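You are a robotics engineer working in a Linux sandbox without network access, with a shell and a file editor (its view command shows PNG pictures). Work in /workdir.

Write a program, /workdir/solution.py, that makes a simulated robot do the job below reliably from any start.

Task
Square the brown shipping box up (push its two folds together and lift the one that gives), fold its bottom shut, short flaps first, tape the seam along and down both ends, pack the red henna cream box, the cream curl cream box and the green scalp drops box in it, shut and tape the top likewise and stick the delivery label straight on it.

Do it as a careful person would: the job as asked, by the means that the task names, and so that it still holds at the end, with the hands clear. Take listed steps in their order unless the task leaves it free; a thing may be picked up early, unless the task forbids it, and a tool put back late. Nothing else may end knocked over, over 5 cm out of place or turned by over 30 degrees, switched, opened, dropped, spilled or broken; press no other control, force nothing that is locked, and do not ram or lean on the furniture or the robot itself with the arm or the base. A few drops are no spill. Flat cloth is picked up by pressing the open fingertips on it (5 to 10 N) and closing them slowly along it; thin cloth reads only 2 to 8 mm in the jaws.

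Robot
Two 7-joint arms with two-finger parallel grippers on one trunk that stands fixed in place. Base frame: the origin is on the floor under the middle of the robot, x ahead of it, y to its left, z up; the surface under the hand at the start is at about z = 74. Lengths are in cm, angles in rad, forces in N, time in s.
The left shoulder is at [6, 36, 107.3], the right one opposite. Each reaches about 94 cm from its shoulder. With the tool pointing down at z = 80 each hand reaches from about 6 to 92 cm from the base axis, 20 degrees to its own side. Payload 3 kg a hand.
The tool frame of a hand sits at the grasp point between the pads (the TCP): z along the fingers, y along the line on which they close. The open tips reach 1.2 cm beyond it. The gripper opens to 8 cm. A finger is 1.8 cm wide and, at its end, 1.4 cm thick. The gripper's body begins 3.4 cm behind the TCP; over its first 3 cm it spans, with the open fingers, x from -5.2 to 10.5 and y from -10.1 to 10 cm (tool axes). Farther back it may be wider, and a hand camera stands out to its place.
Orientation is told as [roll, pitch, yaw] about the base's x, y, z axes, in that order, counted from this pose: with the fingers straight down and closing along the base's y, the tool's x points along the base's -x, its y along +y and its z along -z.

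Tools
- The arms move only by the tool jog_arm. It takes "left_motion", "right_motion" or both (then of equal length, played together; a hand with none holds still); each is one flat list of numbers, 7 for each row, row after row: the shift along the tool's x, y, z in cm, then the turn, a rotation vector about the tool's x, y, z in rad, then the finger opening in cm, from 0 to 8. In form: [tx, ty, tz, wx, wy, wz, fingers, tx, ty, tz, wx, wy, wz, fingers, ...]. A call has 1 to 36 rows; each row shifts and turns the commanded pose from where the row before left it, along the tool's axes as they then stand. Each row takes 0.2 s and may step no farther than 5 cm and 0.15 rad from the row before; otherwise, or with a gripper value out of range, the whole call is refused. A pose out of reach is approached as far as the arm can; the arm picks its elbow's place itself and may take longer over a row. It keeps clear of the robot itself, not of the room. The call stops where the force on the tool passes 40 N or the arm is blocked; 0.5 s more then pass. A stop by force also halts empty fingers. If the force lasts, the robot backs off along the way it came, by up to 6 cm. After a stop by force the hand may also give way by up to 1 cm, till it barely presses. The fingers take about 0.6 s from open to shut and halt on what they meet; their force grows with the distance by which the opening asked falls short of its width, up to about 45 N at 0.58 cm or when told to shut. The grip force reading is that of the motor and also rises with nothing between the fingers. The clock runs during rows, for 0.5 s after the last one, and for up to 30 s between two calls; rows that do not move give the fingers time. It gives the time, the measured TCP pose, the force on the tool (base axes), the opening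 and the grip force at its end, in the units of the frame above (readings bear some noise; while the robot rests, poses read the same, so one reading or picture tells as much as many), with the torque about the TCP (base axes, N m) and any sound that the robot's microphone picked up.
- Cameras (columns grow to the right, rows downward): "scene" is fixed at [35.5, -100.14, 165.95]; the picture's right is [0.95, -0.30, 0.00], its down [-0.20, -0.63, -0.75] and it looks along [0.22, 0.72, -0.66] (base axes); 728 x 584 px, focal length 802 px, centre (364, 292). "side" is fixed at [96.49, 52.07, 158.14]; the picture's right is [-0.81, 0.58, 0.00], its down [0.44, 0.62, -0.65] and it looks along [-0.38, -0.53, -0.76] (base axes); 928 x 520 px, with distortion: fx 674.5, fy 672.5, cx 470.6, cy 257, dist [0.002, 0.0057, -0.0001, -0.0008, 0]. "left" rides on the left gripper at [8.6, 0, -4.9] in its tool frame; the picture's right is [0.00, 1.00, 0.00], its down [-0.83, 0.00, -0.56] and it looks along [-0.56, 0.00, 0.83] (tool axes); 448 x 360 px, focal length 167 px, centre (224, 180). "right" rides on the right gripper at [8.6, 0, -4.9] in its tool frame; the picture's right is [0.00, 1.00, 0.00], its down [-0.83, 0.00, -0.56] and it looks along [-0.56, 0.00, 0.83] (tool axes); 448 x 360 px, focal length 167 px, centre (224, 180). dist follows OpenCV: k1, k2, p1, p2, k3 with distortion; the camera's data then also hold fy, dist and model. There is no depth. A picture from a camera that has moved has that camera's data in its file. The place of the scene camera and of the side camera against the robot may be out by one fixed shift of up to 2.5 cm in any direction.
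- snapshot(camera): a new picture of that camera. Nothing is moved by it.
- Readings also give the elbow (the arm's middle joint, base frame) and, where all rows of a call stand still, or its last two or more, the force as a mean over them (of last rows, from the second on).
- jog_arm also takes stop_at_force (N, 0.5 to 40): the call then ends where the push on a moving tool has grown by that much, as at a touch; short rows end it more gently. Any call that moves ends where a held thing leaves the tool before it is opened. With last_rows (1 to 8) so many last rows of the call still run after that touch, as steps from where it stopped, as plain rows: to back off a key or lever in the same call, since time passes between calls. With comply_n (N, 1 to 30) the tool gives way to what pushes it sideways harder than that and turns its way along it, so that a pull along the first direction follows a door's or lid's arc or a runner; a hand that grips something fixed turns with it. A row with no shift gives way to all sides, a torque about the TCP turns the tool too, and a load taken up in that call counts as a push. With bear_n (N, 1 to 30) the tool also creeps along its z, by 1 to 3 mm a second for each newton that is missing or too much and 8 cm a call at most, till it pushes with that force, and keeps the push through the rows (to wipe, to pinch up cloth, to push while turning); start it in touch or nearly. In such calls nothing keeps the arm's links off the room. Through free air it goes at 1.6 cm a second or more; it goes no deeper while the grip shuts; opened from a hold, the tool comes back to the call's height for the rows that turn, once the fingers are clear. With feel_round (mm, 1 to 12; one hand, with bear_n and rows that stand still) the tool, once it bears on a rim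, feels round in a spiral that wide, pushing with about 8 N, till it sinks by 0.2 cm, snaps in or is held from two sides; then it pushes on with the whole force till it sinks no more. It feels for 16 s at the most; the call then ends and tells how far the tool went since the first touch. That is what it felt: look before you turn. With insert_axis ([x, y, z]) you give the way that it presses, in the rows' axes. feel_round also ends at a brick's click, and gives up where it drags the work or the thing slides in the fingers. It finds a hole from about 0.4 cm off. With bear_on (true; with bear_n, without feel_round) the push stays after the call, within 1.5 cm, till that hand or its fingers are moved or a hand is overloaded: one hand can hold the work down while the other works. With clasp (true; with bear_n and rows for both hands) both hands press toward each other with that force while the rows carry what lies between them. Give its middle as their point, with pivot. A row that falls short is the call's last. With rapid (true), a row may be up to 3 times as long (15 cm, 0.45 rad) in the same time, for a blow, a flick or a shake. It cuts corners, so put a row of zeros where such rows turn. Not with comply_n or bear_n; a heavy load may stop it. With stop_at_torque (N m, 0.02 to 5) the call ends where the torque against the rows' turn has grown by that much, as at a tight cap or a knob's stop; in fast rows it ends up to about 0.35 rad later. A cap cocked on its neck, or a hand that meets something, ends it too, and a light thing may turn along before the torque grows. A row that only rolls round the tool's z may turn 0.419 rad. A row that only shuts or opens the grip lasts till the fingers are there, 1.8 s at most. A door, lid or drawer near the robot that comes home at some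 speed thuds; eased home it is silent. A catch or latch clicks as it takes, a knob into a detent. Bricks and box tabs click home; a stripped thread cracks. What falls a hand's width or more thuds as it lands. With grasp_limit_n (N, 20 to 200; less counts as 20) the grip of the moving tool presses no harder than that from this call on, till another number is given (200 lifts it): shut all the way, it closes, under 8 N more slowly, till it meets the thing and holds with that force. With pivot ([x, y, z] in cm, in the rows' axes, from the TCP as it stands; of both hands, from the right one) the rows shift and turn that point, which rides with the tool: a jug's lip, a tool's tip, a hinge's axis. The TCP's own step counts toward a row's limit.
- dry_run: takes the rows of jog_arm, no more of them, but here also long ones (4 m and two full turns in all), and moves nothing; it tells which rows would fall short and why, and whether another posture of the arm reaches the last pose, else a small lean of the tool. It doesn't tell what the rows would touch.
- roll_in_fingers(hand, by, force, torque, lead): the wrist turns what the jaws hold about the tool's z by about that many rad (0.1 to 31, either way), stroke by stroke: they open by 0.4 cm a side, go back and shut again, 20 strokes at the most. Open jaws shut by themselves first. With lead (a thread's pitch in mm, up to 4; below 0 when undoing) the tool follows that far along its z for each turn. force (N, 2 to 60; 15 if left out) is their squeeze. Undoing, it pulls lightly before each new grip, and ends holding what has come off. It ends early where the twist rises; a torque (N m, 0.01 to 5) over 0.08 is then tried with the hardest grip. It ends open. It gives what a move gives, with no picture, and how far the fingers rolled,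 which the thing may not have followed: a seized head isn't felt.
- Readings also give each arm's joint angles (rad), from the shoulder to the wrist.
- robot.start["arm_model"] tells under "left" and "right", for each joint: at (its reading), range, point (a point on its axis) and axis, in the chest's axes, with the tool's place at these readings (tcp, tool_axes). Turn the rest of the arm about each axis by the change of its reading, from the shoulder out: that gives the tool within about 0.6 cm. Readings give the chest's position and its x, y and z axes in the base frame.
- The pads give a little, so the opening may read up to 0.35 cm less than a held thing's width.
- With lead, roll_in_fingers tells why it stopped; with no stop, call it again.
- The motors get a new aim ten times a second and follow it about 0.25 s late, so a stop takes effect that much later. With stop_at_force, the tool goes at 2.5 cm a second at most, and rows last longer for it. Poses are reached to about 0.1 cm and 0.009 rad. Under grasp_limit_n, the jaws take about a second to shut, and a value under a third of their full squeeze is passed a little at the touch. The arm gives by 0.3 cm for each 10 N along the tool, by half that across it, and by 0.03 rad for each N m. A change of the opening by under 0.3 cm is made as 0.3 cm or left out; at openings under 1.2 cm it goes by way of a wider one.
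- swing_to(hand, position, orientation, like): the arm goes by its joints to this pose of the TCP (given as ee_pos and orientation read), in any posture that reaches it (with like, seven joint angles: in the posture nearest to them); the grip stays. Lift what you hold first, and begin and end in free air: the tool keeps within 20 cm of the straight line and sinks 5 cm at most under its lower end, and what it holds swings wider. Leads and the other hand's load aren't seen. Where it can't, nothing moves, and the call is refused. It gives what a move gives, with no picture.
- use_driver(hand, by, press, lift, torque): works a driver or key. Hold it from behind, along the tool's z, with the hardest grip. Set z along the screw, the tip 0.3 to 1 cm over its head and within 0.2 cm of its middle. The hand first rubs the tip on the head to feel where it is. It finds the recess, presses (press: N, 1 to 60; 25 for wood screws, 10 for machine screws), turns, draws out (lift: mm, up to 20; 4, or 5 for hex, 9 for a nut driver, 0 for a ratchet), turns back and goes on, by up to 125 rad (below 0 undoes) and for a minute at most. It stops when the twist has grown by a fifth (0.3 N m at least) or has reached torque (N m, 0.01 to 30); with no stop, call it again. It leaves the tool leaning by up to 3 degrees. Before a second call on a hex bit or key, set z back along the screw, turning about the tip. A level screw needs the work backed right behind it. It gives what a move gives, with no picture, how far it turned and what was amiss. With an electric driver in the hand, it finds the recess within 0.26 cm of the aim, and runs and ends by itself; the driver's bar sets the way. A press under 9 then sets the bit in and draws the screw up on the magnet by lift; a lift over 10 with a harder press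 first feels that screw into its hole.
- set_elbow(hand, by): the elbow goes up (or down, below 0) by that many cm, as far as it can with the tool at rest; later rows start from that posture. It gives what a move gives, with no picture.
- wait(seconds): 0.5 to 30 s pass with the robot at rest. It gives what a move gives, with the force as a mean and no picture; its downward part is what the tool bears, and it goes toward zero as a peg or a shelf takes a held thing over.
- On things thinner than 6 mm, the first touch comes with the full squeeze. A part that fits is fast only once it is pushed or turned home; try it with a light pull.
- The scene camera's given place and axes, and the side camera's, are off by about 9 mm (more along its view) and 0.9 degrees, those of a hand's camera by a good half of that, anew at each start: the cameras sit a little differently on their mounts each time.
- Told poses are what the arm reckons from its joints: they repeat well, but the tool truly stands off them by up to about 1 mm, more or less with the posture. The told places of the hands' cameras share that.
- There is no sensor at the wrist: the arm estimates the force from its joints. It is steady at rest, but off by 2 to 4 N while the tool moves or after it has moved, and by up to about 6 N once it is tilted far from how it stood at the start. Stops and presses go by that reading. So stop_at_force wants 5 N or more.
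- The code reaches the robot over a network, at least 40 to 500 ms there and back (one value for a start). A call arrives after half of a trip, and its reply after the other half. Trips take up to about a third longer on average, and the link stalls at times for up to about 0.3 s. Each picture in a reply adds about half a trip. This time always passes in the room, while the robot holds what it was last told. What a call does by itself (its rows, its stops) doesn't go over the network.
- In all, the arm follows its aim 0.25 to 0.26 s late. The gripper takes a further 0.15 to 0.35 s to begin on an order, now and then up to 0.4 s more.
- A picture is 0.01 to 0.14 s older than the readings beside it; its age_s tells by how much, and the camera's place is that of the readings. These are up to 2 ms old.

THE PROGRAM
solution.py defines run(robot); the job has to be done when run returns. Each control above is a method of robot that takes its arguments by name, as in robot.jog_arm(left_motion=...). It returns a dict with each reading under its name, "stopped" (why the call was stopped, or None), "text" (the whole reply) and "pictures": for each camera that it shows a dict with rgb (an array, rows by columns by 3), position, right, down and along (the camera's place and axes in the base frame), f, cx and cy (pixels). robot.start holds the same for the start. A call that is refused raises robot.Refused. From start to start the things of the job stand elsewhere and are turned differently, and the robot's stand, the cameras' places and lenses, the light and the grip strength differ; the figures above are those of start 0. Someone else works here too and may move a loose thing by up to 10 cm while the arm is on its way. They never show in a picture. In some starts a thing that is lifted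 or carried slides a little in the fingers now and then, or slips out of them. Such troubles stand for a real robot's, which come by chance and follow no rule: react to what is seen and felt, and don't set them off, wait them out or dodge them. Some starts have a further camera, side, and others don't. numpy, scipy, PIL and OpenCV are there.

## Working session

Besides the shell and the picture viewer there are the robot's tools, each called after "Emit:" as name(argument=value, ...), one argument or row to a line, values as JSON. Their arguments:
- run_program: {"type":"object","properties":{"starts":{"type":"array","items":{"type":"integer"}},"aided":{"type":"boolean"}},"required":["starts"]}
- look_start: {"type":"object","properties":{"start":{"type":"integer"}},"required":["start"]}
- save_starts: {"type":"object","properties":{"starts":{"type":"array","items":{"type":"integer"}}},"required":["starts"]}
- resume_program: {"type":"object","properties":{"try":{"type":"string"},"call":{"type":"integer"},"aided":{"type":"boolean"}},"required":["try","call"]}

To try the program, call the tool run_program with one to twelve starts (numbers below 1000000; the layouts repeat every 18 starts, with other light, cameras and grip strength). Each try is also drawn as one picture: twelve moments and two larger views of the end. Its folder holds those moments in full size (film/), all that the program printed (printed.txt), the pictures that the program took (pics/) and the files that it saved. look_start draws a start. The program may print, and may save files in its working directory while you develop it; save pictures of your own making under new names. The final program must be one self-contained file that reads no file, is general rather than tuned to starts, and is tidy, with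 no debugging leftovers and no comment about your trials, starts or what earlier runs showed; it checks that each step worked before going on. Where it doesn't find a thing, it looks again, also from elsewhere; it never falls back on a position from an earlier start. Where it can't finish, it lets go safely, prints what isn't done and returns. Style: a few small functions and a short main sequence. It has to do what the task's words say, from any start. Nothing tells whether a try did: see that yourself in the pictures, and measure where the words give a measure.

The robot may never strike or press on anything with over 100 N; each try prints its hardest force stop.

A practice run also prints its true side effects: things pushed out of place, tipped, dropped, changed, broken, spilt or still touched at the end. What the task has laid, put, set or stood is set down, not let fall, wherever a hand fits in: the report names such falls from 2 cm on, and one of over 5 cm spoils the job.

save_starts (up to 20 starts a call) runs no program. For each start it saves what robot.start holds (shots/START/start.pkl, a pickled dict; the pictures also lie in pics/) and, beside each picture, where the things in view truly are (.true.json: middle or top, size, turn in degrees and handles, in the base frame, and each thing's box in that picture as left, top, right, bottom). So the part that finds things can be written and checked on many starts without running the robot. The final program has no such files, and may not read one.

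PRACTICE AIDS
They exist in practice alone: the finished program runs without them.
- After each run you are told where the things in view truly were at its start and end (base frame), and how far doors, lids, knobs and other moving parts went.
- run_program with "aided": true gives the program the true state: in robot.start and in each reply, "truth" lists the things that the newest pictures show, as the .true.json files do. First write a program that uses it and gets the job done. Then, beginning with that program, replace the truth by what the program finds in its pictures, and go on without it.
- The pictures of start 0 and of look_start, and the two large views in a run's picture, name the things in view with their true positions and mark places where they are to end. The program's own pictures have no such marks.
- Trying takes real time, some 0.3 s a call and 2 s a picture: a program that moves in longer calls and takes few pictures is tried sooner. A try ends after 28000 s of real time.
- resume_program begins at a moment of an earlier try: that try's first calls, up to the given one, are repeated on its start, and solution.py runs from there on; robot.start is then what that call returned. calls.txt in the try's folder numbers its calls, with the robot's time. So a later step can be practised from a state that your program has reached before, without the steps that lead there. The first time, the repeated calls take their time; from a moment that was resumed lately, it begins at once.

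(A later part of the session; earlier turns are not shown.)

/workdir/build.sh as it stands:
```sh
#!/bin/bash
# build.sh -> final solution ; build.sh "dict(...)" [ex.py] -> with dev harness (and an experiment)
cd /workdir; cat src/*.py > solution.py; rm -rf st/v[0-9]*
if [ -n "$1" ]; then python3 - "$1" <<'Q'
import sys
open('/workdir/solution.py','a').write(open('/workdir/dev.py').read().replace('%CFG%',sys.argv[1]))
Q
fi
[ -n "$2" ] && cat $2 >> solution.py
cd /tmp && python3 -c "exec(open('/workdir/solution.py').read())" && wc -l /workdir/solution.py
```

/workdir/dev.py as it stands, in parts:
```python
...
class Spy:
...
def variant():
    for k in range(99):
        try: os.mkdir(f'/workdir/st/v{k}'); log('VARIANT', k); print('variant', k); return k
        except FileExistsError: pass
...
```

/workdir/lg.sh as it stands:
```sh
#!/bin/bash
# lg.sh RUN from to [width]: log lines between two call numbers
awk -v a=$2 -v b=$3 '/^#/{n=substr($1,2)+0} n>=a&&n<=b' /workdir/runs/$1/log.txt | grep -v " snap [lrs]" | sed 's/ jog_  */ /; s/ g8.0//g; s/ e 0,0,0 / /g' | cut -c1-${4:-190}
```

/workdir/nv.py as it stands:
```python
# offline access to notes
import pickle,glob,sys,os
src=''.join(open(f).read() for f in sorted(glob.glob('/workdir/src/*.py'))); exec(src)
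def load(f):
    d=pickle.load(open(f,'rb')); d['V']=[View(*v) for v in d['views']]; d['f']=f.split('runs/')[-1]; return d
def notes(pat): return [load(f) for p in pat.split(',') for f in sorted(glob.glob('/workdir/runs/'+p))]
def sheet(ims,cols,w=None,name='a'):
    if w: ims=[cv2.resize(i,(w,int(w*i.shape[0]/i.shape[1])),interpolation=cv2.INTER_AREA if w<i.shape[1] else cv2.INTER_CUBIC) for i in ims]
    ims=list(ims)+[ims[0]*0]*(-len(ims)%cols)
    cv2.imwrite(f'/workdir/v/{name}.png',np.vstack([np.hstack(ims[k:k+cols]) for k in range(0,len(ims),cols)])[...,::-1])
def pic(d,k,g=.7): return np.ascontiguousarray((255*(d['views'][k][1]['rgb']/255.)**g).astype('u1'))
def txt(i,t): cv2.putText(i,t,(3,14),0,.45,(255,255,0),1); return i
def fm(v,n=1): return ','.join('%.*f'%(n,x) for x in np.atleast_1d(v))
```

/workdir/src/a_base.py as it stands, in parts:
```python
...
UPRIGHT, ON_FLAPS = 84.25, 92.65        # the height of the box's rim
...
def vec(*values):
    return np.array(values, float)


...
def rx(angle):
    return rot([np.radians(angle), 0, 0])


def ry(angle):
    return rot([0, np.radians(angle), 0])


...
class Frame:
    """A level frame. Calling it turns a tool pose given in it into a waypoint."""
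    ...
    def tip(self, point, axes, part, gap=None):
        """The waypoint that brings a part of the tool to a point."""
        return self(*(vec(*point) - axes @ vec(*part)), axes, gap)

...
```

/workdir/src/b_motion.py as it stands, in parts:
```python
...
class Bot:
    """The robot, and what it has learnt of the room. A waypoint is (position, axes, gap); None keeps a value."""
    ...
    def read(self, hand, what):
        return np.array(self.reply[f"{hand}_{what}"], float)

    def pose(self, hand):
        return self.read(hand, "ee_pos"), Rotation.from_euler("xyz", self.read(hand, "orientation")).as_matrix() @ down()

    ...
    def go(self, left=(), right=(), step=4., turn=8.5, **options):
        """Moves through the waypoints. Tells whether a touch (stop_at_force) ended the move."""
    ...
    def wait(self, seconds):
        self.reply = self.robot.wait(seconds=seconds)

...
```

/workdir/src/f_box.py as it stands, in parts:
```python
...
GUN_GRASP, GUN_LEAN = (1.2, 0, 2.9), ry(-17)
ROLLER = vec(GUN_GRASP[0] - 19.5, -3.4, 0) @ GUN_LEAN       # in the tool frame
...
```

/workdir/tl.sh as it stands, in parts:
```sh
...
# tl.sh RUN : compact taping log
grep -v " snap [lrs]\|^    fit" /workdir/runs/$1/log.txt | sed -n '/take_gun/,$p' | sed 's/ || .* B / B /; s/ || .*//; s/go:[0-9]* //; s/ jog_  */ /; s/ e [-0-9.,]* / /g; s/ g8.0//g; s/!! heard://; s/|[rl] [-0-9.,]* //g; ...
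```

```bash
cd /workdir; ls runs/072_start31/film runs/072_start31/pics | grep -i "scene\|film\|png" | grep -v "left\|right" | tr '\n' ' '; cat > t.py <<'E'
exec(open('nv.py').read())
import json
ims=[]
for s in (31,42):
    f=sorted(glob.glob(f'runs/072_start{s}/pics/*_scene.png'))[-1 if s==31 else 3]; im=cv2.imread(f)[...,::-1]; c=json.load(open(f[:-3]+'json'))
    p=vec(74.8,-43.7,78) if s==31 else vec(72.8,-32.9,77); d=p-c['position']; u=c['cx']+c['f']*d@c['right']/(d@c['along']); v=c['cy']+c['f']*d@c['down']/(d@c['along'])
    print(f,u,v); ims.append(cv2.resize(im[int(v)-100:int(v)+100,int(u)-130:int(u)+130],None,fx=2,fy=2,interpolation=cv2.INTER_CUBIC))
for s,n in ((31,(176,177)),(31,(179,180))):
    ims.append(cv2.resize(cv2.imread(sorted(glob.glob(f'runs/072_start{s}/pics/{n[1]}_*.png')+glob.glob(f'runs/072_start{s}/pics/{n[1]+1}_right.png')+glob.glob(f'runs/072_start{s}/pics/{n[1]-1}_right.png'))[0])[...,::-1],(520,400)))
sheet(ims,2)
E
python3 t.py; ls runs/072_start31/pics/1[78]*png | tr '\n' ' '
```

```text
runs/072_start31/film: 00_0s.png 01_31s.png 02_60s.png 03_85s.png 04_113s.png 05_147s.png 06_174s.png 07_221s.png 08_277s.png 09_339s.png 10_395s.png 11_440s.png 000_scene.json 000_scene.png 000_side.png 197_scene.json 197_scene.png 218_scene.json 218_scene.png 239_scene.json 239_scene.png 260_scene.json 260_scene.png 281_scene.json 281_scene.png runs/072_start31/pics/281_scene.png 280.3773754572956 514.0666515332022
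runs/072_start42/pics/225_scene.png 417.36764243823495 429.0581363927839
runs/072_start31/pics/171_right.png runs/072_start31/pics/173_right.png runs/072_start31/pics/175_right.png runs/072_start31/pics/179_right.png Traceback (most recent call last):
  File "/workdir/t.py", line 9, in <module>
    ims.append(cv2.resize(cv2.imread(sorted(glob.glob(f'runs/072_start{s}/pics/{n[1]}_*.png')+glob.glob(f'runs/072_start{s}/pics/{n[1]+1}_right.png')+glob.glob(f'runs/072_start{s}/pics/{n[1]-1}_right.png'))[0])[...,::-1],(520,400)))
                                     ~~~~~~~~~~~~~~~~~~~~~~~~~~~~~~~~~~~~~~~~~~~~~~~~~~~~~~~~~~~~~~~~~~~~~~~~~~~~~~~~~~~~~~~~~~~~~~~~~~~~~~~~~~~~~~~~~~~~~~~~~~~~~~~~~~~~~~~~~~~~~~~~~~~~~~~~~~~~~~~~~~~~~~~~~^^^
IndexError: list index out of range
```

View /workdir/v/a.png

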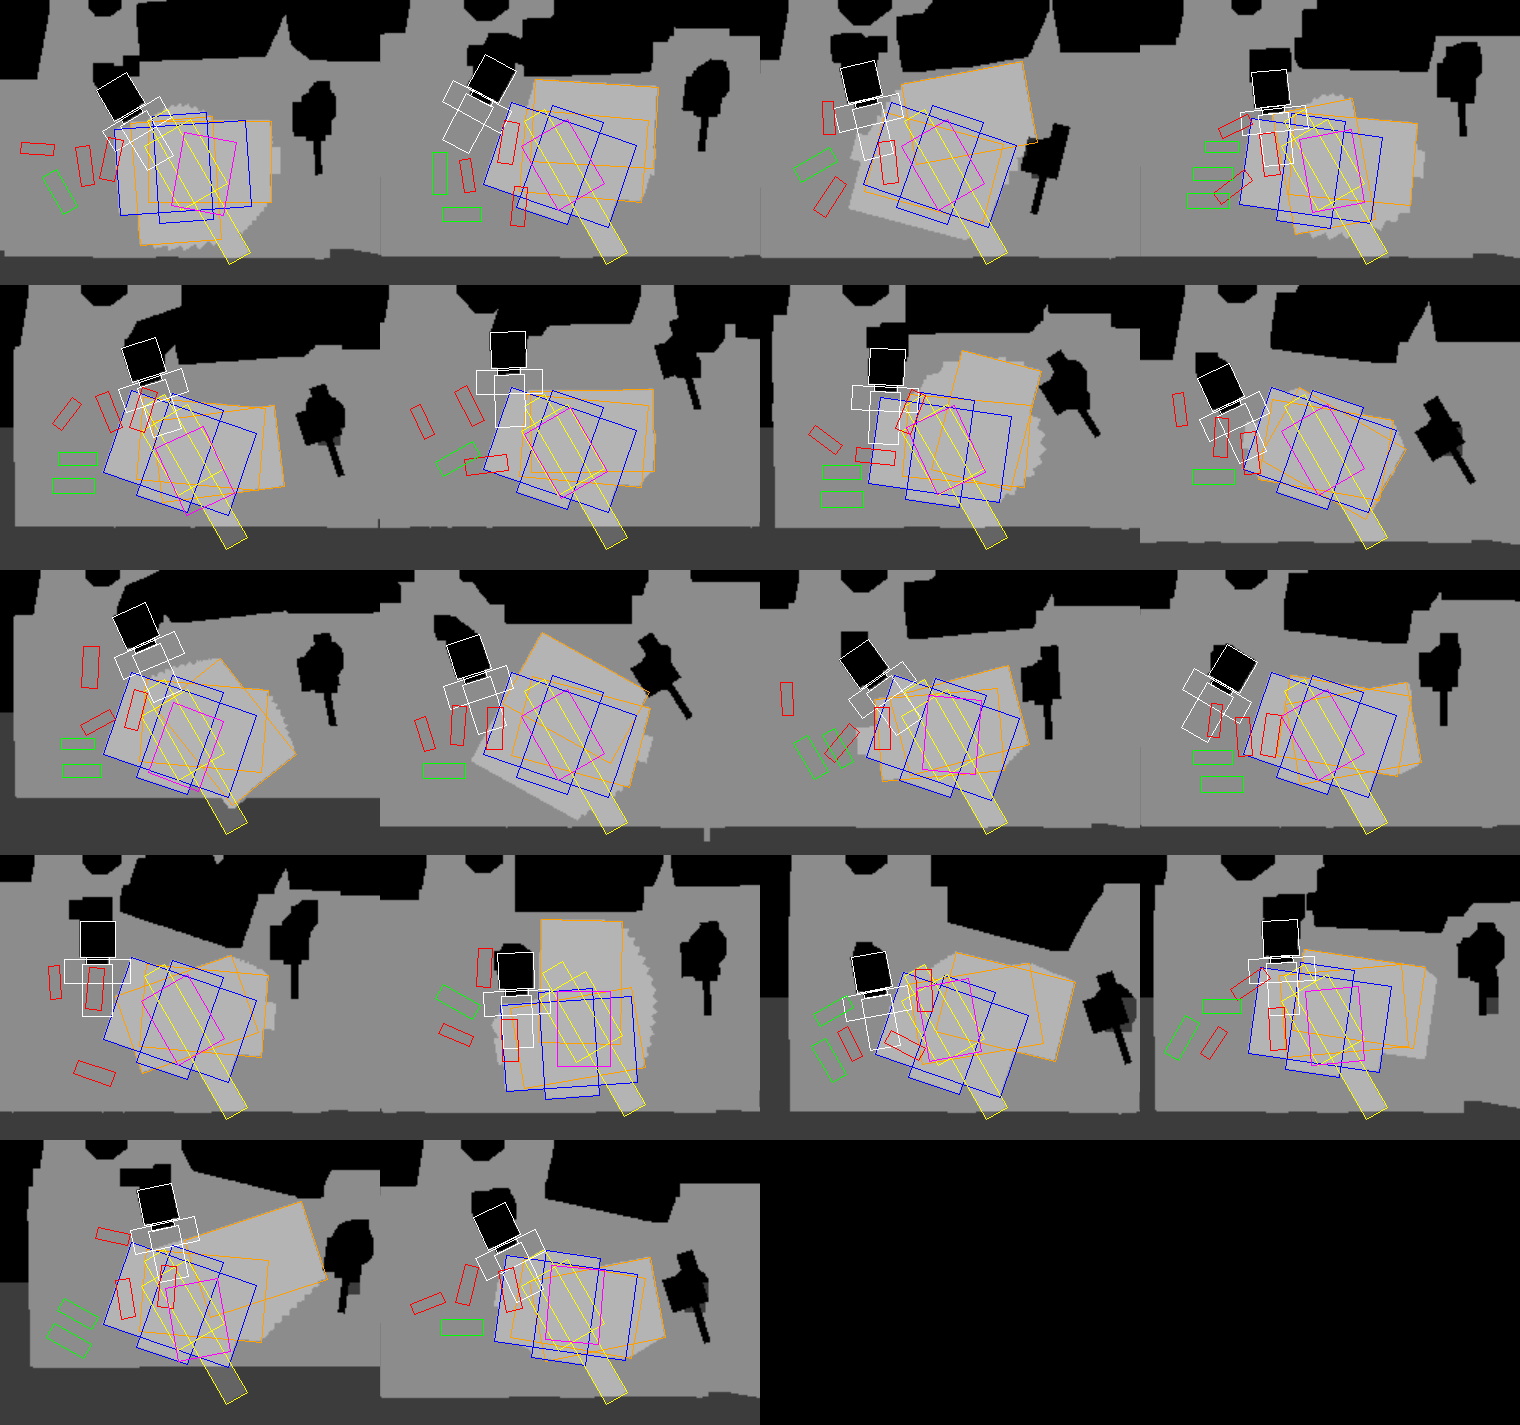

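```bash
cd /workdir; cat > t.py <<'E'
exec(open('nv.py').read())
import json
ims=[]
for s in (31,42):
    f=sorted(glob.glob(f'runs/072_start{s}/pics/*_scene.png'))[-1 if s==31 else 3]; im=cv2.imread(f)[...,::-1]; c=json.load(open(f[:-3]+'json'))
    p=vec(74.8,-43.7,78) if s==31 else vec(72.8,-32.9,77); d=p-c['position']; u=c['cx']+c['f']*d@c['right']/(d@c['along']); v=min(484,c['cy']+c['f']*d@c['down']/(d@c['along']))
    ims.append(cv2.resize(im[int(v)-100:int(v)+100,int(u)-130:int(u)+130],(520,400),interpolation=cv2.INTER_CUBIC))
fs=sorted(glob.glob('runs/072_start31/pics/*_right.png')); fs=[f for f in fs if 180<int(f.split('/')[-1][:3])<197]; print(fs)
for f in fs[2:4]: ims.append(cv2.resize(cv2.imread(f)[...,::-1],(520,400)))
sheet(ims,2)
E
python3 t.py; grep -h "held thing" runs/*/log.txt | grep -v "g[1-8]\.\|square\|fold" | sed 's/||.*//; s/ jog_//; s/stopped in//; s/: the held.*//' | cut -c1-150 | tail -20
```

```text
[]
#203 ex5:1339  |r 69.5,-64.2,86.0 e 0,-0.1,0 F 0,3,0 g0.0 !!  row 4 (right hand)
#168 put_gun_back:1009  |r 67.5,-64.0,88.8 e 0.2,0,-0.1 F 0,2,1 g0.0/17 !!  row 17 (right hand)
```

View /workdir/v/a.png

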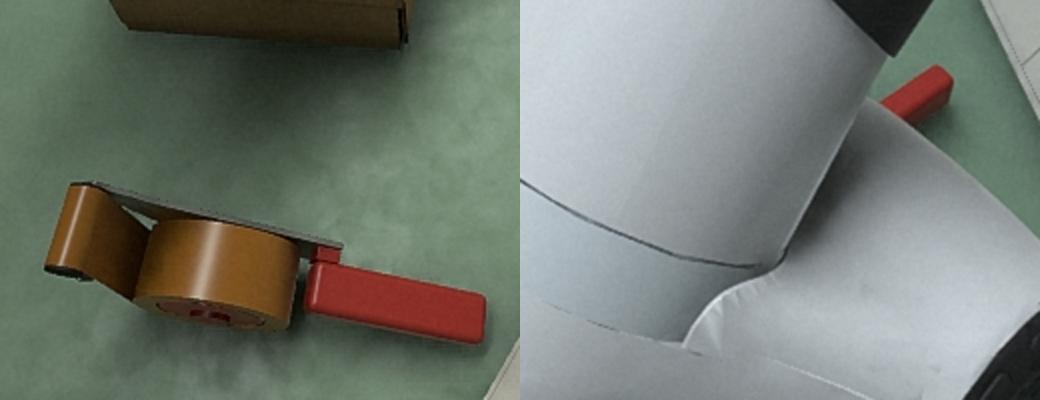

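```bash
cd /workdir; for f in $(grep -l "held thing\|thud" runs/*/log.txt); do grep -H "thud\|slipped\|g0.0.*held thing" $f | grep -v "taped\|^.*XX" | sed 's/runs.//; s/.log.txt//; s/||.*//; s/ jog_//; s/stopped in//; s/: the held.*//; s/ e [-0-9.,]* / /g; s/ q[-0-9.,]* E[-0-9,]*//' | cut -c1-170; done | tail -30; ./lg.sh 072_start44 41 46 200
```

```text
063_start14:#183 let_go:1168  |l 48.0,25.0,108.6 F 0,0,0 g8.0 |r 49.6,-75.1,104.7 F 0,1,-1 g0.0 !! heard: thud  row 9 (right hand)
064_start13:#203 ex5:1339  |r 69.5,-64.2,86.0 F 0,3,0 g0.0 !!  row 4 (right hand)
067_start13:#168 put_gun_back:1009  |r 67.5,-64.0,88.8 F 0,2,1 g0.0/17 !!  row 17 (right hand)
072_start31:#163 run_gun:1065  |l 48.6,-10.1,103.5 F 0,0,-1 g8.0 |r 57.8,-46.4,114.1 F 2,-1,-1 g0.0/18 T-0.02 !! heard: thud  row 10 (right hand)
072_start42:#188 run_gun:1065  |l 48.2,-4.5,103.1 F 2,1,0 g8.0 |r 56.3,-40.5,114.1 F 1,0,-1 g0.0/24 T0.06 !! heard: thud  row 10 (right hand)
072_start42:#230 tour:632  |l 46.5,14.4,108.3 F -1,-1,0 g8.0 |r 71.6,-36.8,94.3 F 0,1,-2 g8.0 q-0.9,1.4,1.6,1.6,-1.5,1.9,-3.6 E32,-54,114 T-0.24 !! right hand out of reac
072_start44:#45 set_aside:789  |l 57.6,4.5,88.0 F 0,-1,0 g2.2 !! heard: thud  row 4 (left hand)
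#41 pick:771 |l 65.9,-1.3,76.9 e -0.1,-0.1,0 F -2,-2,1 g4.5/17
#42 pick:775 |l 65.9,-1.2,88.0 e -0.1,-0.1,0 F -1,-1,-1 g4.5/17 H 2.7,0.1,1.0 t0
#44 set_aside:788 |l 65.9,-1.3,88.0 e -0.1,-0.1,0 F -1,-2,-1 g4.5/17 H 2.7,0,1.0 t0
#45 set_aside:789 |l 57.6,4.5,88.0 e 14.6,-10.4,8.6 F 0,-1,0 g2.2 !! heard: thud stopped in row 4 (left hand): the held thing left the tool H -2.0,-0.1,12.1 t0
XX go:161 <- set_aside:789 <- make_room:808 Trouble('the cream slipped out of the hand')
```

```bash
cd /workdir; grep -H "held thing" runs/*/log.txt | grep -v "^.*XX" | sed 's/runs.//; s/.log.txt//; s/||.*//; s/ jog_//; s/stopped in//; s/: the held.*//; s/ e [-0-9.,]* / /g; s/ q[-0-9.,]* E[-0-9,]*//' | cut -c1-150 | tail -30; grep -h "slipped" runs/*/printed.txt | sort | uniq -c;  grep -H "XX.*slipped" runs/*/log.txt | cut -c1-130
```

```text
057_start0:#78 fold_short_flaps:800  |l 38.1,-12.1,90.3 F -1,-1,1 g5.1 |r 60.7,-17.0,90.2 F -2,2,4 g5.3 !!  row 3 (left hand)
057_start0:#79 fold_short_flaps:800  |l 38.0,-12.2,90.1 F -1,0,1 g2.4 |r 61.0,-17.3,90.0 F -1,2,1 g2.6 !!  row 4 (left hand)
063_start1:#385 pick:736  |l 54.6,25.1,88.2 F 1,0,-1 g4.5 !!  row 5 (left hand)
063_start14:#41 pick:736  |l 62.2,-9.8,87.2 F 0,-0,0 g1.8 !!  row 5 (left hand)
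063_start14:#183 let_go:1168  |l 48.0,25.0,108.6 F 0,0,0 g8.0 |r 49.6,-75.1,104.7 F 0,1,-1 g0.0 !! heard: thud  row 9 (right hand)
063_start6:#130 fold_short_flaps:872  |l 42.1,-11.3,90.2 F 0,-2,-1 g4.2 |r 64.7,-16.3,90.2 F -1,4,3 g4.4 !!  row 4 (left hand)
063_start6:#131 fold_short_flaps:872  |l 42.2,-11.3,90.1 F 0,-1,0 g3.3 |r 64.8,-16.2,90.1 F -0,3,1 g3.5 !!  row 2 (left hand)
063_start6:#132 fold_short_flaps:872  |l 42.0,-11.3,90.0 F -2,-2,0 g1.8 |r 65.0,-16.4,90.0 F 0,3,-1 g2.5 !!  row 2 (right hand)
063_start8:#109 fold_short_flaps:872  |l 42.0,-11.1,90.2 F -0,-2,0 g2.6 |r 64.9,-16.0,90.2 F -1,2,1 g2.7 !!  row 6 (left hand)
063_start8:#361 pick:736  |l 80.0,14.6,85.5 F -1,-0,-1 g3.2 !!  row 4 (left hand)
064_start13:#203 ex5:1339  |r 69.5,-64.2,86.0 F 0,3,0 g0.0 !!  row 4 (right hand)
067_start13:#168 put_gun_back:1009  |r 67.5,-64.0,88.8 F 0,2,1 g0.0/17 !!  row 17 (right hand)
072_start31:#163 run_gun:1065  |l 48.6,-10.1,103.5 F 0,0,-1 g8.0 |r 57.8,-46.4,114.1 F 2,-1,-1 g0.0/18 T-0.02 !! heard: thud  row 10 (right hand)
072_start38:#84 fold_short_flaps:917  |l 43.2,-12.2,90.1 F 0,-0,1 g2.6/4 |r 66.2,-17.1,90.2 F 0,0,0 g2.5/5 !!  row 6 (left hand)
072_start39:#118 fold_short_flaps:917  |l 41.5,-8.6,90.2 F -1,0,2 g2.6 |r 64.3,-14.1,90.0 F 0,0,1 g2.7/5 !!  row 6 (left hand)
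072_start42:#188 run_gun:1065  |l 48.2,-4.5,103.1 F 2,1,0 g8.0 |r 56.3,-40.5,114.1 F 1,0,-1 g0.0/24 T0.06 !! heard: thud  row 10 (right hand)
072_start44:#45 set_aside:789  |l 57.6,4.5,88.0 F 0,-1,0 g2.2 !! heard: thud  row 4 (left hand)
072_start44:#157 fold_short_flaps:917  |l 43.1,-12.2,90.1 F 0,-2,1 g2.6/3 |r 66.0,-17.2,90.1 F -1,0,-1 g2.5/3 !!  row 6 (right hand)
      1 step 1 call 41 trouble: the red slipped out of the hand
      1 step 1 call 45 trouble: the cream slipped out of the hand
      1 step 5 call 163 trouble: the gun slipped out of the hand
      1 step 5 call 168 Trouble('the gun slipped out of the hand')
      1 step 5 call 188 trouble: the gun slipped out of the hand
      1 step 5 call 203 Trouble('the gun slipped out of the hand')
      1 step 9 call 361 trouble: the red slipped out of the hand
      1 step 9 call 385 trouble: the red slipped out of the hand
      1 trouble: the gun slipped out of the hand
runs/063_start1/log.txt:XX go:161 <- pick:736 <- pack_carton:1096 <- <lambda>:1197 Trouble('the red slipped out of the hand')
runs/063_start14/log.txt:XX go:161 <- pick:736 <- make_room:767 Trouble('the red slipped out of the hand')
runs/063_start8/log.txt:XX go:161 <- pick:736 <- pack_carton:1096 <- <lambda>:1197 Trouble('the red slipped out of the hand')
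runs/064_start13/log.txt:XX go:161 <- ex5:1339 Trouble('the gun slipped out of the hand')
runs/067_start13/log.txt:XX go:161 <- go:1338 <- put_gun_back:1009 <- tape:1042 Trouble('the gun slipped out of the hand')
runs/072_start31/log.txt:XX go:161 <- run_gun:1065 <- tape:1074 Trouble('the gun slipped out of the hand')
runs/072_start42/log.txt:XX go:161 <- run_gun:1065 <- tape:1074 Trouble('the gun slipped out of the hand')
runs/072_start44/log.txt:XX go:161 <- set_aside:789 <- make_room:808 Trouble('the cream slipped out of the hand')
```

```bash
cd /workdir; grep -n "^ *16[0-9] \|^16[0-9]" runs/072_start31/calls.txt | cut -c1-100 | head -5; grep -n "" runs/072_start31/calls.txt | sed -n '160,165p' | cut -c1-100; cat > ex.py <<'E'
def run(robot):
    v = variant(); bot = BOT[0] = Bot(Spy(robot)); bot.holding = 'gun'; bot.aim['right'] = (*bot.pose('right'), 0.)
    p, R, _ = bot.aim['right']; d = vec(57.7, -46.4, 114.2) - p
    if v == 0:
        for k in range(1, 13): bot.go(right=[(p + d * k / 10, None, None)], step=3)
        bot.wait(3)
    else:
        bot.wait(6); bot.go(right=[(p + (0, 0, 3), None, None)]); bot.go(right=[(p + (0, -10, 3), None, None)], step=3); bot.go(right=[(p + (0, -25, 3), None, None)], step=3)
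        bot.go(right=[(p + (20, -25, 3), None, None)], step=3)
E
./build.sh "dict()" ex.py
```

```text
160:160 309.8 s jog_arm
161:161 311.6 s jog_arm
162:162 318.2 s jog_arm
163:163 320.8 s jog_arm
164:164 320.9 s snapshot
160:160 309.8 s jog_arm
161:161 311.6 s jog_arm
162:162 318.2 s jog_arm
163:163 320.8 s jog_arm
164:164 320.9 s snapshot
165:165 322.3 s jog_arm
1382 /workdir/solution.py
```

Emit:
resume_program(
  try="072_start31",
  call=162,
  aided=true,
)

```text
start 31: the program ran to its end; ended at 331 s after 13 calls; force stops 0; side effects: order carton back bottom is still touched; order gun is still touched; picture: runs/073_start31/film.png
truly, at the start (base frame, cm): brown shipping box middle [59.2, -21.8, 74.2], turned -1.0 degrees; red henna cream box middle [48.0, 1.5, 75.8], turned 91.0 degrees; brown shipping box inside top [59.1, -26.3, 82.8], turned -1.0 degrees; cream curl cream box middle [72.3, 10.1, 75.9], turned -93.0 degrees; green scalp drops box middle [49.9, 19.4, 75.8], turned -23.0 degrees; delivery label middle [68.7, -0.5, 81.5], turned -88.0 degrees; brown shipping box left bottom flap middle [55.6, -30.8, 74.9], turned to 0.0 degrees (shut 90.0, open 0.0); brown shipping box front bottom flap middle [59.1, -31.2, 74.2], turned to 0.0 degrees (shut 90.0, open 0.0); brown shipping box left wall middle [55.7, -21.8, 74.9], turned to 2.0 degrees (shut 90.0, open 0.0); brown shipping box left top flap middle [55.8, -12.8, 74.9], turned to 0.0 degrees (shut 90.0, open 0.0); brown shipping box front top flap middle [59.3, -12.5, 74.2], turned to 0.0 degrees (shut 90.0, open 0.0); label feeder middle [71.3, -0.4, 77.7], turned -88.0 degrees; brown shipping box back bottom flap middle [76.1, -31.4, 75.2], turned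 to 0.0 degrees (shut 90.0, open 0.0); brown shipping box back wall middle [76.2, -22.0, 75.2], turned to 178.0 degrees (shut 90.0, open 0.0); brown shipping box back top flap middle [76.3, -12.7, 75.2], turned to 0.0 degrees (shut 90.0, open 0.0)
truly, at the end (base frame, cm): brown shipping box middle [60.8, -29.0, 87.6], turned 31.0 degrees; red henna cream box middle [61.1, 19.0, 75.8], turned -30.0 degrees; brown shipping box inside top [56.4, -21.6, 92.1], turned 31.0 degrees; cream curl cream box middle [72.3, 10.1, 75.9], turned -93.0 degrees; green scalp drops box middle [49.9, 19.4, 75.8], turned -23.0 degrees; delivery label middle [68.7, -0.5, 81.5], turned -88.0 degrees; brown shipping box back bottom flap middle [54.7, -17.5, 92.7], turned to 90.3 degrees (shut 90.0, open 0.0); brown shipping box back wall middle [52.5, -13.8, 87.6], turned to 92.3 degrees (shut 90.0, open 0.0); red tape gun middle [63.5, -48.5, 109.9], turned 21.0 degrees; brown shipping box left bottom flap middle [50.0, -25.6, 92.3], turned to 90.4 degrees (shut 90.0, open 0.0); brown shipping box right bottom flap middle [63.4, -17.3, 92.2], turned to 91.6 degrees (shut 90.0, open 0.0); brown shipping box front bottom flap middle [58.6, -25.3, 92.7], turned to 90.2 degrees (shut 90.0, open 0.0); brown shipping box left wall middle [46.2, -27.6, 87.6], turned to 87.7 degrees (shut 90.0, open 0.0); brown shipping box back top flap middle [52.6, -13.9, 78.3], turned to 1.0 degrees (shut 90.0, open 0.0); brown shipping box right wall middle [67.1, -15.2, 87.6], turned to 87.7 degrees (shut 90.0, open 0.0); brown shipping box left top flap middle [46.2, -27.6, 78.7], turned to 0.0 degrees (shut 90.0, open 0.0)
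truly, parts that move: brown shipping box left bottom flap turns from 90 (shut) to 0 (open) degrees: 0 at the start, 0 to 146.2 on the way, 90.4 at the end; brown shipping box front bottom flap turns from 90 (shut) to 0 (open) degrees: 0 at the start, -4.3 to 90.3 on the way, 90.2 at the end; brown shipping box left wall turns from 90 (shut) to 0 (open) degrees: 2 at the start, 2 to 97.6 on the way, 87.7 at the end; brown shipping box left top flap turns from 90 (shut) to 0 (open) degrees: 0 at the start, 0 to 0 on the way, 0 at the end; brown shipping box front top flap turns from 90 (shut) to 0 (open) degrees: 0 at the start, 0 to 1.3 on the way, 1.3 at the end; brown shipping box back bottom flap turns from 90 (shut) to 0 (open) degrees: 0 at the start, -6.3 to 90.5 on the way, 90.3 at the end; brown shipping box back wall turns from 90 (shut) to 0 (open) degrees: 178 at the start, 82.4 to 178 on the way, 92.3 at the end; brown shipping box back top flap turns from 90 (shut) to 0 (open) degrees: 0 at the start, 0 to 2 on the way, 1 at the end
variant 0
```

Emit:
resume_program(
  try="072_start31",
  call=162,
  aided=true,
)

```text
start 31: the program ran to its end; ended at 331 s after 5 calls; force stops 0; side effects: order carton back bottom is still touched; order gun is still touched; picture: runs/074_start31/film.png
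truly, at the start (base frame, cm): brown shipping box middle [59.2, -21.8, 74.2], turned -1.0 degrees; red henna cream box middle [48.0, 1.5, 75.8], turned 91.0 degrees; brown shipping box inside top [59.1, -26.3, 82.8], turned -1.0 degrees; cream curl cream box middle [72.3, 10.1, 75.9], turned -93.0 degrees; green scalp drops box middle [49.9, 19.4, 75.8], turned -23.0 degrees; delivery label middle [68.7, -0.5, 81.5], turned -88.0 degrees; brown shipping box left bottom flap middle [55.6, -30.8, 74.9], turned to 0.0 degrees (shut 90.0, open 0.0); brown shipping box front bottom flap middle [59.1, -31.2, 74.2], turned to 0.0 degrees (shut 90.0, open 0.0); brown shipping box left wall middle [55.7, -21.8, 74.9], turned to 2.0 degrees (shut 90.0, open 0.0); brown shipping box left top flap middle [55.8, -12.8, 74.9], turned to 0.0 degrees (shut 90.0, open 0.0); brown shipping box front top flap middle [59.3, -12.5, 74.2], turned to 0.0 degrees (shut 90.0, open 0.0); label feeder middle [71.3, -0.4, 77.7], turned -88.0 degrees; brown shipping box back bottom flap middle [76.1, -31.4, 75.2], turned to 0.0 degrees (shut 90.0, open 0.0); brown shipping box back wall middle [76.2, -22.0, 75.2], turned to 178.0 degrees (shut 90.0, open 0.0); brown shipping box back top flap middle [76.3, -12.7, 75.2], turned to 0.0 degrees (shut 90.0, open 0.0)
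truly, at the end (base frame, cm): brown shipping box middle [60.8, -29.0, 87.6], turned 31.0 degrees; red henna cream box middle [61.1, 19.0, 75.8], turned -30.0 degrees; brown shipping box inside top [56.4, -21.6, 92.1], turned 31.0 degrees; cream curl cream box middle [72.3, 10.1, 75.9], turned -93.0 degrees; green scalp drops box middle [49.9, 19.4, 75.8], turned -23.0 degrees; delivery label middle [68.7, -0.5, 81.5], turned -88.0 degrees; brown shipping box back bottom flap middle [54.7, -17.5, 92.7], turned to 90.3 degrees (shut 90.0, open 0.0); brown shipping box back wall middle [52.5, -13.8, 87.6], turned to 92.3 degrees (shut 90.0, open 0.0); red tape gun middle [62.4, -55.2, 113.1], turned 21.0 degrees; brown shipping box left bottom flap middle [50.0, -25.6, 92.3], turned to 90.2 degrees (shut 90.0, open 0.0); brown shipping box right bottom flap middle [63.4, -17.3, 92.2], turned to 91.1 degrees (shut 90.0, open 0.0); brown shipping box front bottom flap middle [58.6, -25.3, 92.7], turned to 90.2 degrees (shut 90.0, open 0.0); brown shipping box left wall middle [46.2, -27.6, 87.6], turned to 87.7 degrees (shut 90.0, open 0.0); brown shipping box back top flap middle [52.6, -13.8, 78.3], turned to 1.0 degrees (shut 90.0, open 0.0); brown shipping box right wall middle [67.1, -15.2, 87.6], turned to 87.7 degrees (shut 90.0, open 0.0); brown shipping box left top flap middle [46.2, -27.6, 78.7], turned to 0.0 degrees (shut 90.0, open 0.0)
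truly, parts that move: brown shipping box left bottom flap turns from 90 (shut) to 0 (open) degrees: 0 at the start, 0 to 90.5 on the way, 90.2 at the end; brown shipping box front bottom flap turns from 90 (shut) to 0 (open) degrees: 0 at the start, 0 to 90.3 on the way, 90.2 at the end; brown shipping box left wall turns from 90 (shut) to 0 (open) degrees: 2 at the start, 2 to 87.7 on the way, 87.7 at the end; brown shipping box left top flap turns from 90 (shut) to 0 (open) degrees: 0 at the start, 0 to 0 on the way, 0 at the end; brown shipping box front top flap turns from 90 (shut) to 0 (open) degrees: 0 at the start, 0 to 0 on the way, 0 at the end; brown shipping box back bottom flap turns from 90 (shut) to 0 (open) degrees: 0 at the start, 0 to 90.3 on the way, 90.3 at the end; brown shipping box back wall turns from 90 (shut) to 0 (open) degrees: 178 at the start, 92.3 to 178 on the way, 92.3 at the end; brown shipping box back top flap turns from 90 (shut) to 0 (open) degrees: 0 at the start, 0 to 1.1 on the way, 1 at the end
variant 1
```

```bash
cd /workdir; for r in 073 074; do sed 's/||.*//; s/ jog_//; s/ e [-0-9.,]* / /' runs/${r}_start31/log.txt | cut -c1-130; done
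```

```text
VARIANT 0
#1 run:1378  |r 42.0,-32.7,114.2 F 1,0,-6 g2.2/26 T0.10 H -4.57,1.65,-0.26 t88 
#2 run:1378  |r 43.7,-34.2,114.3 F 0,0,-5 g2.2/27 T0.06 H -4.51,1.62,-0.25 t88 
#3 run:1378  |r 45.5,-35.7,114.2 F 2,0,-5 g2.2/26 T0.23 H -4.62,1.68,-0.28 t88
#4 run:1378  |r 47.2,-37.3,114.2 F 1,0,-5 g2.2/26 T0.06 H -4.60,1.66,-0.27 t88
#5 run:1378  |r 48.9,-38.8,114.2 F 1,0,-5 g2.2/26 T0.16 H -4.58,1.59,-0.33 t88
#6 run:1378  |r 50.7,-40.3,114.2 F 1,0,-5 g2.2/26 T0.23 H -4.57,1.61,-0.28 t88
#7 run:1378  |r 52.4,-41.9,114.2 F 1,0,-4 g2.2/26 T0.05 H -4.56,1.63,-0.27 t88
#8 run:1378  |r 54.2,-43.3,114.2 F 1,-1,-4 g2.2/27 T0.01 H -4.58,1.67,-0.26 t88
#9 run:1378  |r 55.9,-44.9,114.2 F 2,0,-4 g2.2/26 T0.08 H -4.56,1.70,-0.29 t88
#10 run:1378  |r 57.6,-46.4,114.2 F 2,0,-5 g2.2/26 T0.10 H -4.53,1.66,-0.34 t88
#11 run:1378  |r 59.4,-48.0,114.2 F 2,-1,-6 g2.2/26 T0.18 H -4.56,1.66,-0.34 t88
#12 run:1378  |r 61.2,-49.5,114.2 F 1,1,-5 g2.2/26 T0.18 H -4.52,1.71,-0.32 t88
#13 run:1379 wait  H -4.61,1.71,-0.31 t88
VARIANT 1
#1 run:1381 wait  H -4.56,1.65,-0.31 t88 
#2 run:1381  |r 40.2,-31.2,117.2 F 2,-1,-5 g2.2/27 T0.10 H -4.57,1.63,-0.27 t88
#3 run:1381  |r 40.2,-41.2,117.2 F 1,-1,-6 g2.2/26 T0.11 H -4.58,1.64,-0.29 t88
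#4 run:1381  |r 40.2,-56.1,117.3 F 2,0,-5 g2.2/26 T0.13 H -4.55,1.65,-0.25 t88
#5 run:1382  |r 60.2,-56.2,117.3 F 2,1,-3 g2.2/26 T0.10 H -4.56,1.63,-0.29 t88
```

```bash
cd /workdir; cat > ex.py <<'E'
def run(robot):
    v = variant(); bot = BOT[0] = Bot(Spy(robot)); bot.holding = 'gun'; bot.aim['right'] = (*bot.pose('right'), 0.)
    box = Frame(*pickle.load(open('/workdir/runs/072_start31/n136_box.pkl', 'rb'))['true']['box'][:3], ON_FLAPS)
    def rolling(*steps):
        return [box.tip((x, y, z), ry(-lean - 90) @ rx(-90) @ GUN_LEAN, ROLLER) for x, z, lean, y in ((*step, 0)[:4] for step in steps)]
    try:
        if v == 0: bot.go([box(-1, 10, 8), box(-1, 20, 16)], rolling((-10, 3, 15, -22)), step=3)
        else: bot.go(right=rolling((-10, 3, 15, -22), (-10, 3, 15, -32)), step=3)
        bot.wait(2)
    except Trouble as e: print(e)
E
./build.sh "dict()" ex.py
```

```text
1383 /workdir/solution.py
```

Emit:
resume_program(
  try="072_start31",
  call=162,
  aided=true,
)

```text
start 31: the program ran to its end; ended at 324 s after 2 calls; force stops 0; side effects: order gun is still touched; picture: runs/075_start31/film.png
truly, at the start (base frame, cm): brown shipping box middle [59.2, -21.8, 74.2], turned -1.0 degrees; red henna cream box middle [48.0, 1.5, 75.8], turned 91.0 degrees; brown shipping box inside top [59.1, -26.3, 82.8], turned -1.0 degrees; cream curl cream box middle [72.3, 10.1, 75.9], turned -93.0 degrees; green scalp drops box middle [49.9, 19.4, 75.8], turned -23.0 degrees; delivery label middle [68.7, -0.5, 81.5], turned -88.0 degrees; brown shipping box left bottom flap middle [55.6, -30.8, 74.9], turned to 0.0 degrees (shut 90.0, open 0.0); brown shipping box front bottom flap middle [59.1, -31.2, 74.2], turned to 0.0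 degrees (shut 90.0, open 0.0); brown shipping box left wall middle [55.7, -21.8, 74.9], turned to 2.0 degrees (shut 90.0, open 0.0); brown shipping box left top flap middle [55.8, -12.8, 74.9], turned to 0.0 degrees (shut 90.0, open 0.0); brown shipping box front top flap middle [59.3, -12.5, 74.2], turned to 0.0 degrees (shut 90.0, open 0.0); label feeder middle [71.3, -0.4, 77.7], turned -88.0 degrees; brown shipping box back bottom flap middle [76.1, -31.4, 75.2], turned to 0.0 degrees (shut 90.0, open 0.0); brown shipping box back wall middle [76.2, -22.0, 75.2], turned to 178.0 degrees (shut 90.0, open 0.0); brown shipping box back top flap middle [76.3, -12.7, 75.2], turned to 0.0 degrees (shut 90.0, open 0.0)
truly, at the end (base frame, cm): brown shipping box middle [60.5, -28.9, 87.6], turned 31.0 degrees; red henna cream box middle [61.1, 19.0, 75.8], turned -30.0 degrees; brown shipping box inside top [56.1, -21.4, 92.1], turned 31.0 degrees; cream curl cream box middle [72.3, 10.1, 75.9], turned -93.0 degrees; green scalp drops box middle [49.9, 19.4, 75.8], turned -23.0 degrees; delivery label middle [68.7, -0.5, 81.5], turned -88.0 degrees; red tape gun middle [60.0, -45.2, 110.2], turned 23.0 degrees; brown shipping box back bottom flap middle [54.5, -17.4, 92.7], turned to 90.3 degrees (shut 90.0, open 0.0); brown shipping box back wall middle [52.3, -13.6, 87.6], turned to 92.3 degrees (shut 90.0, open 0.0); brown shipping box left bottom flap middle [49.7, -25.4, 92.3], turned to 90.4 degrees (shut 90.0, open 0.0); brown shipping box right bottom flap middle [63.1, -17.1, 92.2], turned to 91.7 degrees (shut 90.0, open 0.0); brown shipping box front bottom flap middle [58.3, -25.2, 92.7], turned to 90.3 degrees (shut 90.0, open 0.0); brown shipping box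 left wall middle [45.9, -27.5, 87.6], turned to 87.7 degrees (shut 90.0, open 0.0); brown shipping box right wall middle [66.9, -15.1, 87.6], turned to 87.7 degrees (shut 90.0, open 0.0); brown shipping box back top flap middle [52.3, -13.7, 78.3], turned to 1.5 degrees (shut 90.0, open 0.0); brown shipping box left top flap middle [45.9, -27.5, 78.7], turned to 0.0 degrees (shut 90.0, open 0.0)
truly, parts that move: brown shipping box left bottom flap turns from 90 (shut) to 0 (open) degrees: 0 at the start, 0 to 90.5 on the way, 90.4 at the end; brown shipping box front bottom flap turns from 90 (shut) to 0 (open) degrees: 0 at the start, 0 to 90.3 on the way, 90.3 at the end; brown shipping box left wall turns from 90 (shut) to 0 (open) degrees: 2 at the start, 2 to 87.7 on the way, 87.7 at the end; brown shipping box left top flap turns from 90 (shut) to 0 (open) degrees: 0 at the start, 0 to 0 on the way, 0 at the end; brown shipping box front top flap turns from 90 (shut) to 0 (open) degrees: 0 at the start, 0 to 0 on the way, 0 at the end; brown shipping box back bottom flap turns from 90 (shut) to 0 (open) degrees: 0 at the start, 0 to 90.3 on the way, 90.3 at the end; brown shipping box back wall turns from 90 (shut) to 0 (open) degrees: 178 at the start, 92.3 to 178 on the way, 92.3 at the end; brown shipping box back top flap turns from 90 (shut) to 0 (open) degrees: 0 at the start, 0 to 1.5 on the way, 1.5 at the end
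variant 0
```

Emit:
resume_program(
  try="072_start31",
  call=162,
  aided=true,
)

```text
start 31: the program ran to its end; ended at 324 s after 2 calls; force stops 0; side effects: order carton back bottom is still touched; order gun is still touched; picture: runs/076_start31/film.png
truly, at the start (base frame, cm): brown shipping box middle [59.2, -21.8, 74.2], turned -1.0 degrees; red henna cream box middle [48.0, 1.5, 75.8], turned 91.0 degrees; brown shipping box inside top [59.1, -26.3, 82.8], turned -1.0 degrees; cream curl cream box middle [72.3, 10.1, 75.9], turned -93.0 degrees; green scalp drops box middle [49.9, 19.4, 75.8], turned -23.0 degrees; delivery label middle [68.7, -0.5, 81.5], turned -88.0 degrees; brown shipping box left bottom flap middle [55.6, -30.8, 74.9], turned to 0.0 degrees (shut 90.0, open 0.0); brown shipping box front bottom flap middle [59.1, -31.2, 74.2], turned to 0.0 degrees (shut 90.0, open 0.0); brown shipping box left wall middle [55.7, -21.8, 74.9], turned to 2.0 degrees (shut 90.0, open 0.0); brown shipping box left top flap middle [55.8, -12.8, 74.9], turned to 0.0 degrees (shut 90.0, open 0.0); brown shipping box front top flap middle [59.3, -12.5, 74.2], turned to 0.0 degrees (shut 90.0, open 0.0); label feeder middle [71.3, -0.4, 77.7], turned -88.0 degrees; brown shipping box back bottom flap middle [76.1, -31.4, 75.2], turned to 0.0 degrees (shut 90.0, open 0.0); brown shipping box back wall middle [76.2, -22.0, 75.2], turned to 178.0 degrees (shut 90.0, open 0.0); brown shipping box back top flap middle [76.3, -12.7, 75.2], turned to 0.0 degrees (shut 90.0, open 0.0)
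truly, at the end (base frame, cm): brown shipping box middle [60.8, -29.1, 87.6], turned 31.0 degrees; red henna cream box middle [61.1, 19.0, 75.8], turned -30.0 degrees; brown shipping box inside top [56.4, -21.6, 92.1], turned 31.0 degrees; cream curl cream box middle [72.3, 10.1, 75.9], turned -93.0 degrees; green scalp drops box middle [49.9, 19.4, 75.8], turned -23.0 degrees; delivery label middle [68.7, -0.5, 81.5], turned -88.0 degrees; brown shipping box back bottom flap middle [54.7, -17.5, 92.7], turned to 90.3 degrees (shut 90.0, open 0.0); brown shipping box back wall middle [52.5, -13.8, 87.6], turned to 92.3 degrees (shut 90.0, open 0.0); red tape gun middle [65.0, -53.9, 110.2], turned 23.0 degrees; brown shipping box left bottom flap middle [50.0, -25.6, 92.3], turned to 90.4 degrees (shut 90.0, open 0.0); brown shipping box right bottom flap middle [63.4, -17.3, 92.2], turned to 91.7 degrees (shut 90.0, open 0.0); brown shipping box front bottom flap middle [58.6, -25.4, 92.7], turned to 90.2 degrees (shut 90.0, open 0.0); brown shipping box left wall middle [46.2, -27.6, 87.6], turned to 87.7 degrees (shut 90.0, open 0.0); brown shipping box back top flap middle [52.6, -13.9, 78.3], turned to 0.8 degrees (shut 90.0, open 0.0); brown shipping box right wall middle [67.2, -15.2, 87.6], turned to 87.7 degrees (shut 90.0, open 0.0); brown shipping box left top flap middle [46.2, -27.6, 78.7], turned to 0.0 degrees (shut 90.0, open 0.0)
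truly, parts that move: brown shipping box left bottom flap turns from 90 (shut) to 0 (open) degrees: 0 at the start, 0 to 90.5 on the way, 90.4 at the end; brown shipping box front bottom flap turns from 90 (shut) to 0 (open) degrees: 0 at the start, 0 to 90.3 on the way, 90.2 at the end; brown shipping box left wall turns from 90 (shut) to 0 (open) degrees: 2 at the start, 2 to 87.7 on the way, 87.7 at the end; brown shipping box left top flap turns from 90 (shut) to 0 (open) degrees: 0 at the start, 0 to 0 on the way, 0 at the end; brown shipping box front top flap turns from 90 (shut) to 0 (open) degrees: 0 at the start, 0 to 0 on the way, 0 at the end; brown shipping box back bottom flap turns from 90 (shut) to 0 (open) degrees: 0 at the start, 0 to 90.3 on the way, 90.3 at the end; brown shipping box back wall turns from 90 (shut) to 0 (open) degrees: 178 at the start, 92.3 to 178 on the way, 92.3 at the end; brown shipping box back top flap turns from 90 (shut) to 0 (open) degrees: 0 at the start, 0 to 1 on the way, 0.8 at the end
variant 1
```

```bash
cd /workdir; for r in 075 076; do sed 's/||.*//; s/ jog_//; s/ e [-0-9.,]* / /g' runs/${r}_start31/log.txt | cut -c1-230; done
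```

```text
VARIANT 0
#1 run:1380  |l 45.4,-4.8,108.0 F 2,0,0 g8.0 |r 57.5,-46.3,114.1 F 2,0,-5 g2.2/26 T0.17 H -4.58,1.60,-0.27 t88 
#2 run:1382 wait  H -4.53,1.65,-0.30 t89
VARIANT 1
#1 run:1381  |r 62.4,-55.0,114.2 F 3,0,-4 g2.2/26 T0.13 H -4.56,1.62,-0.23 t88 
#2 run:1382 wait  H -4.57,1.68,-0.29 t88 
```

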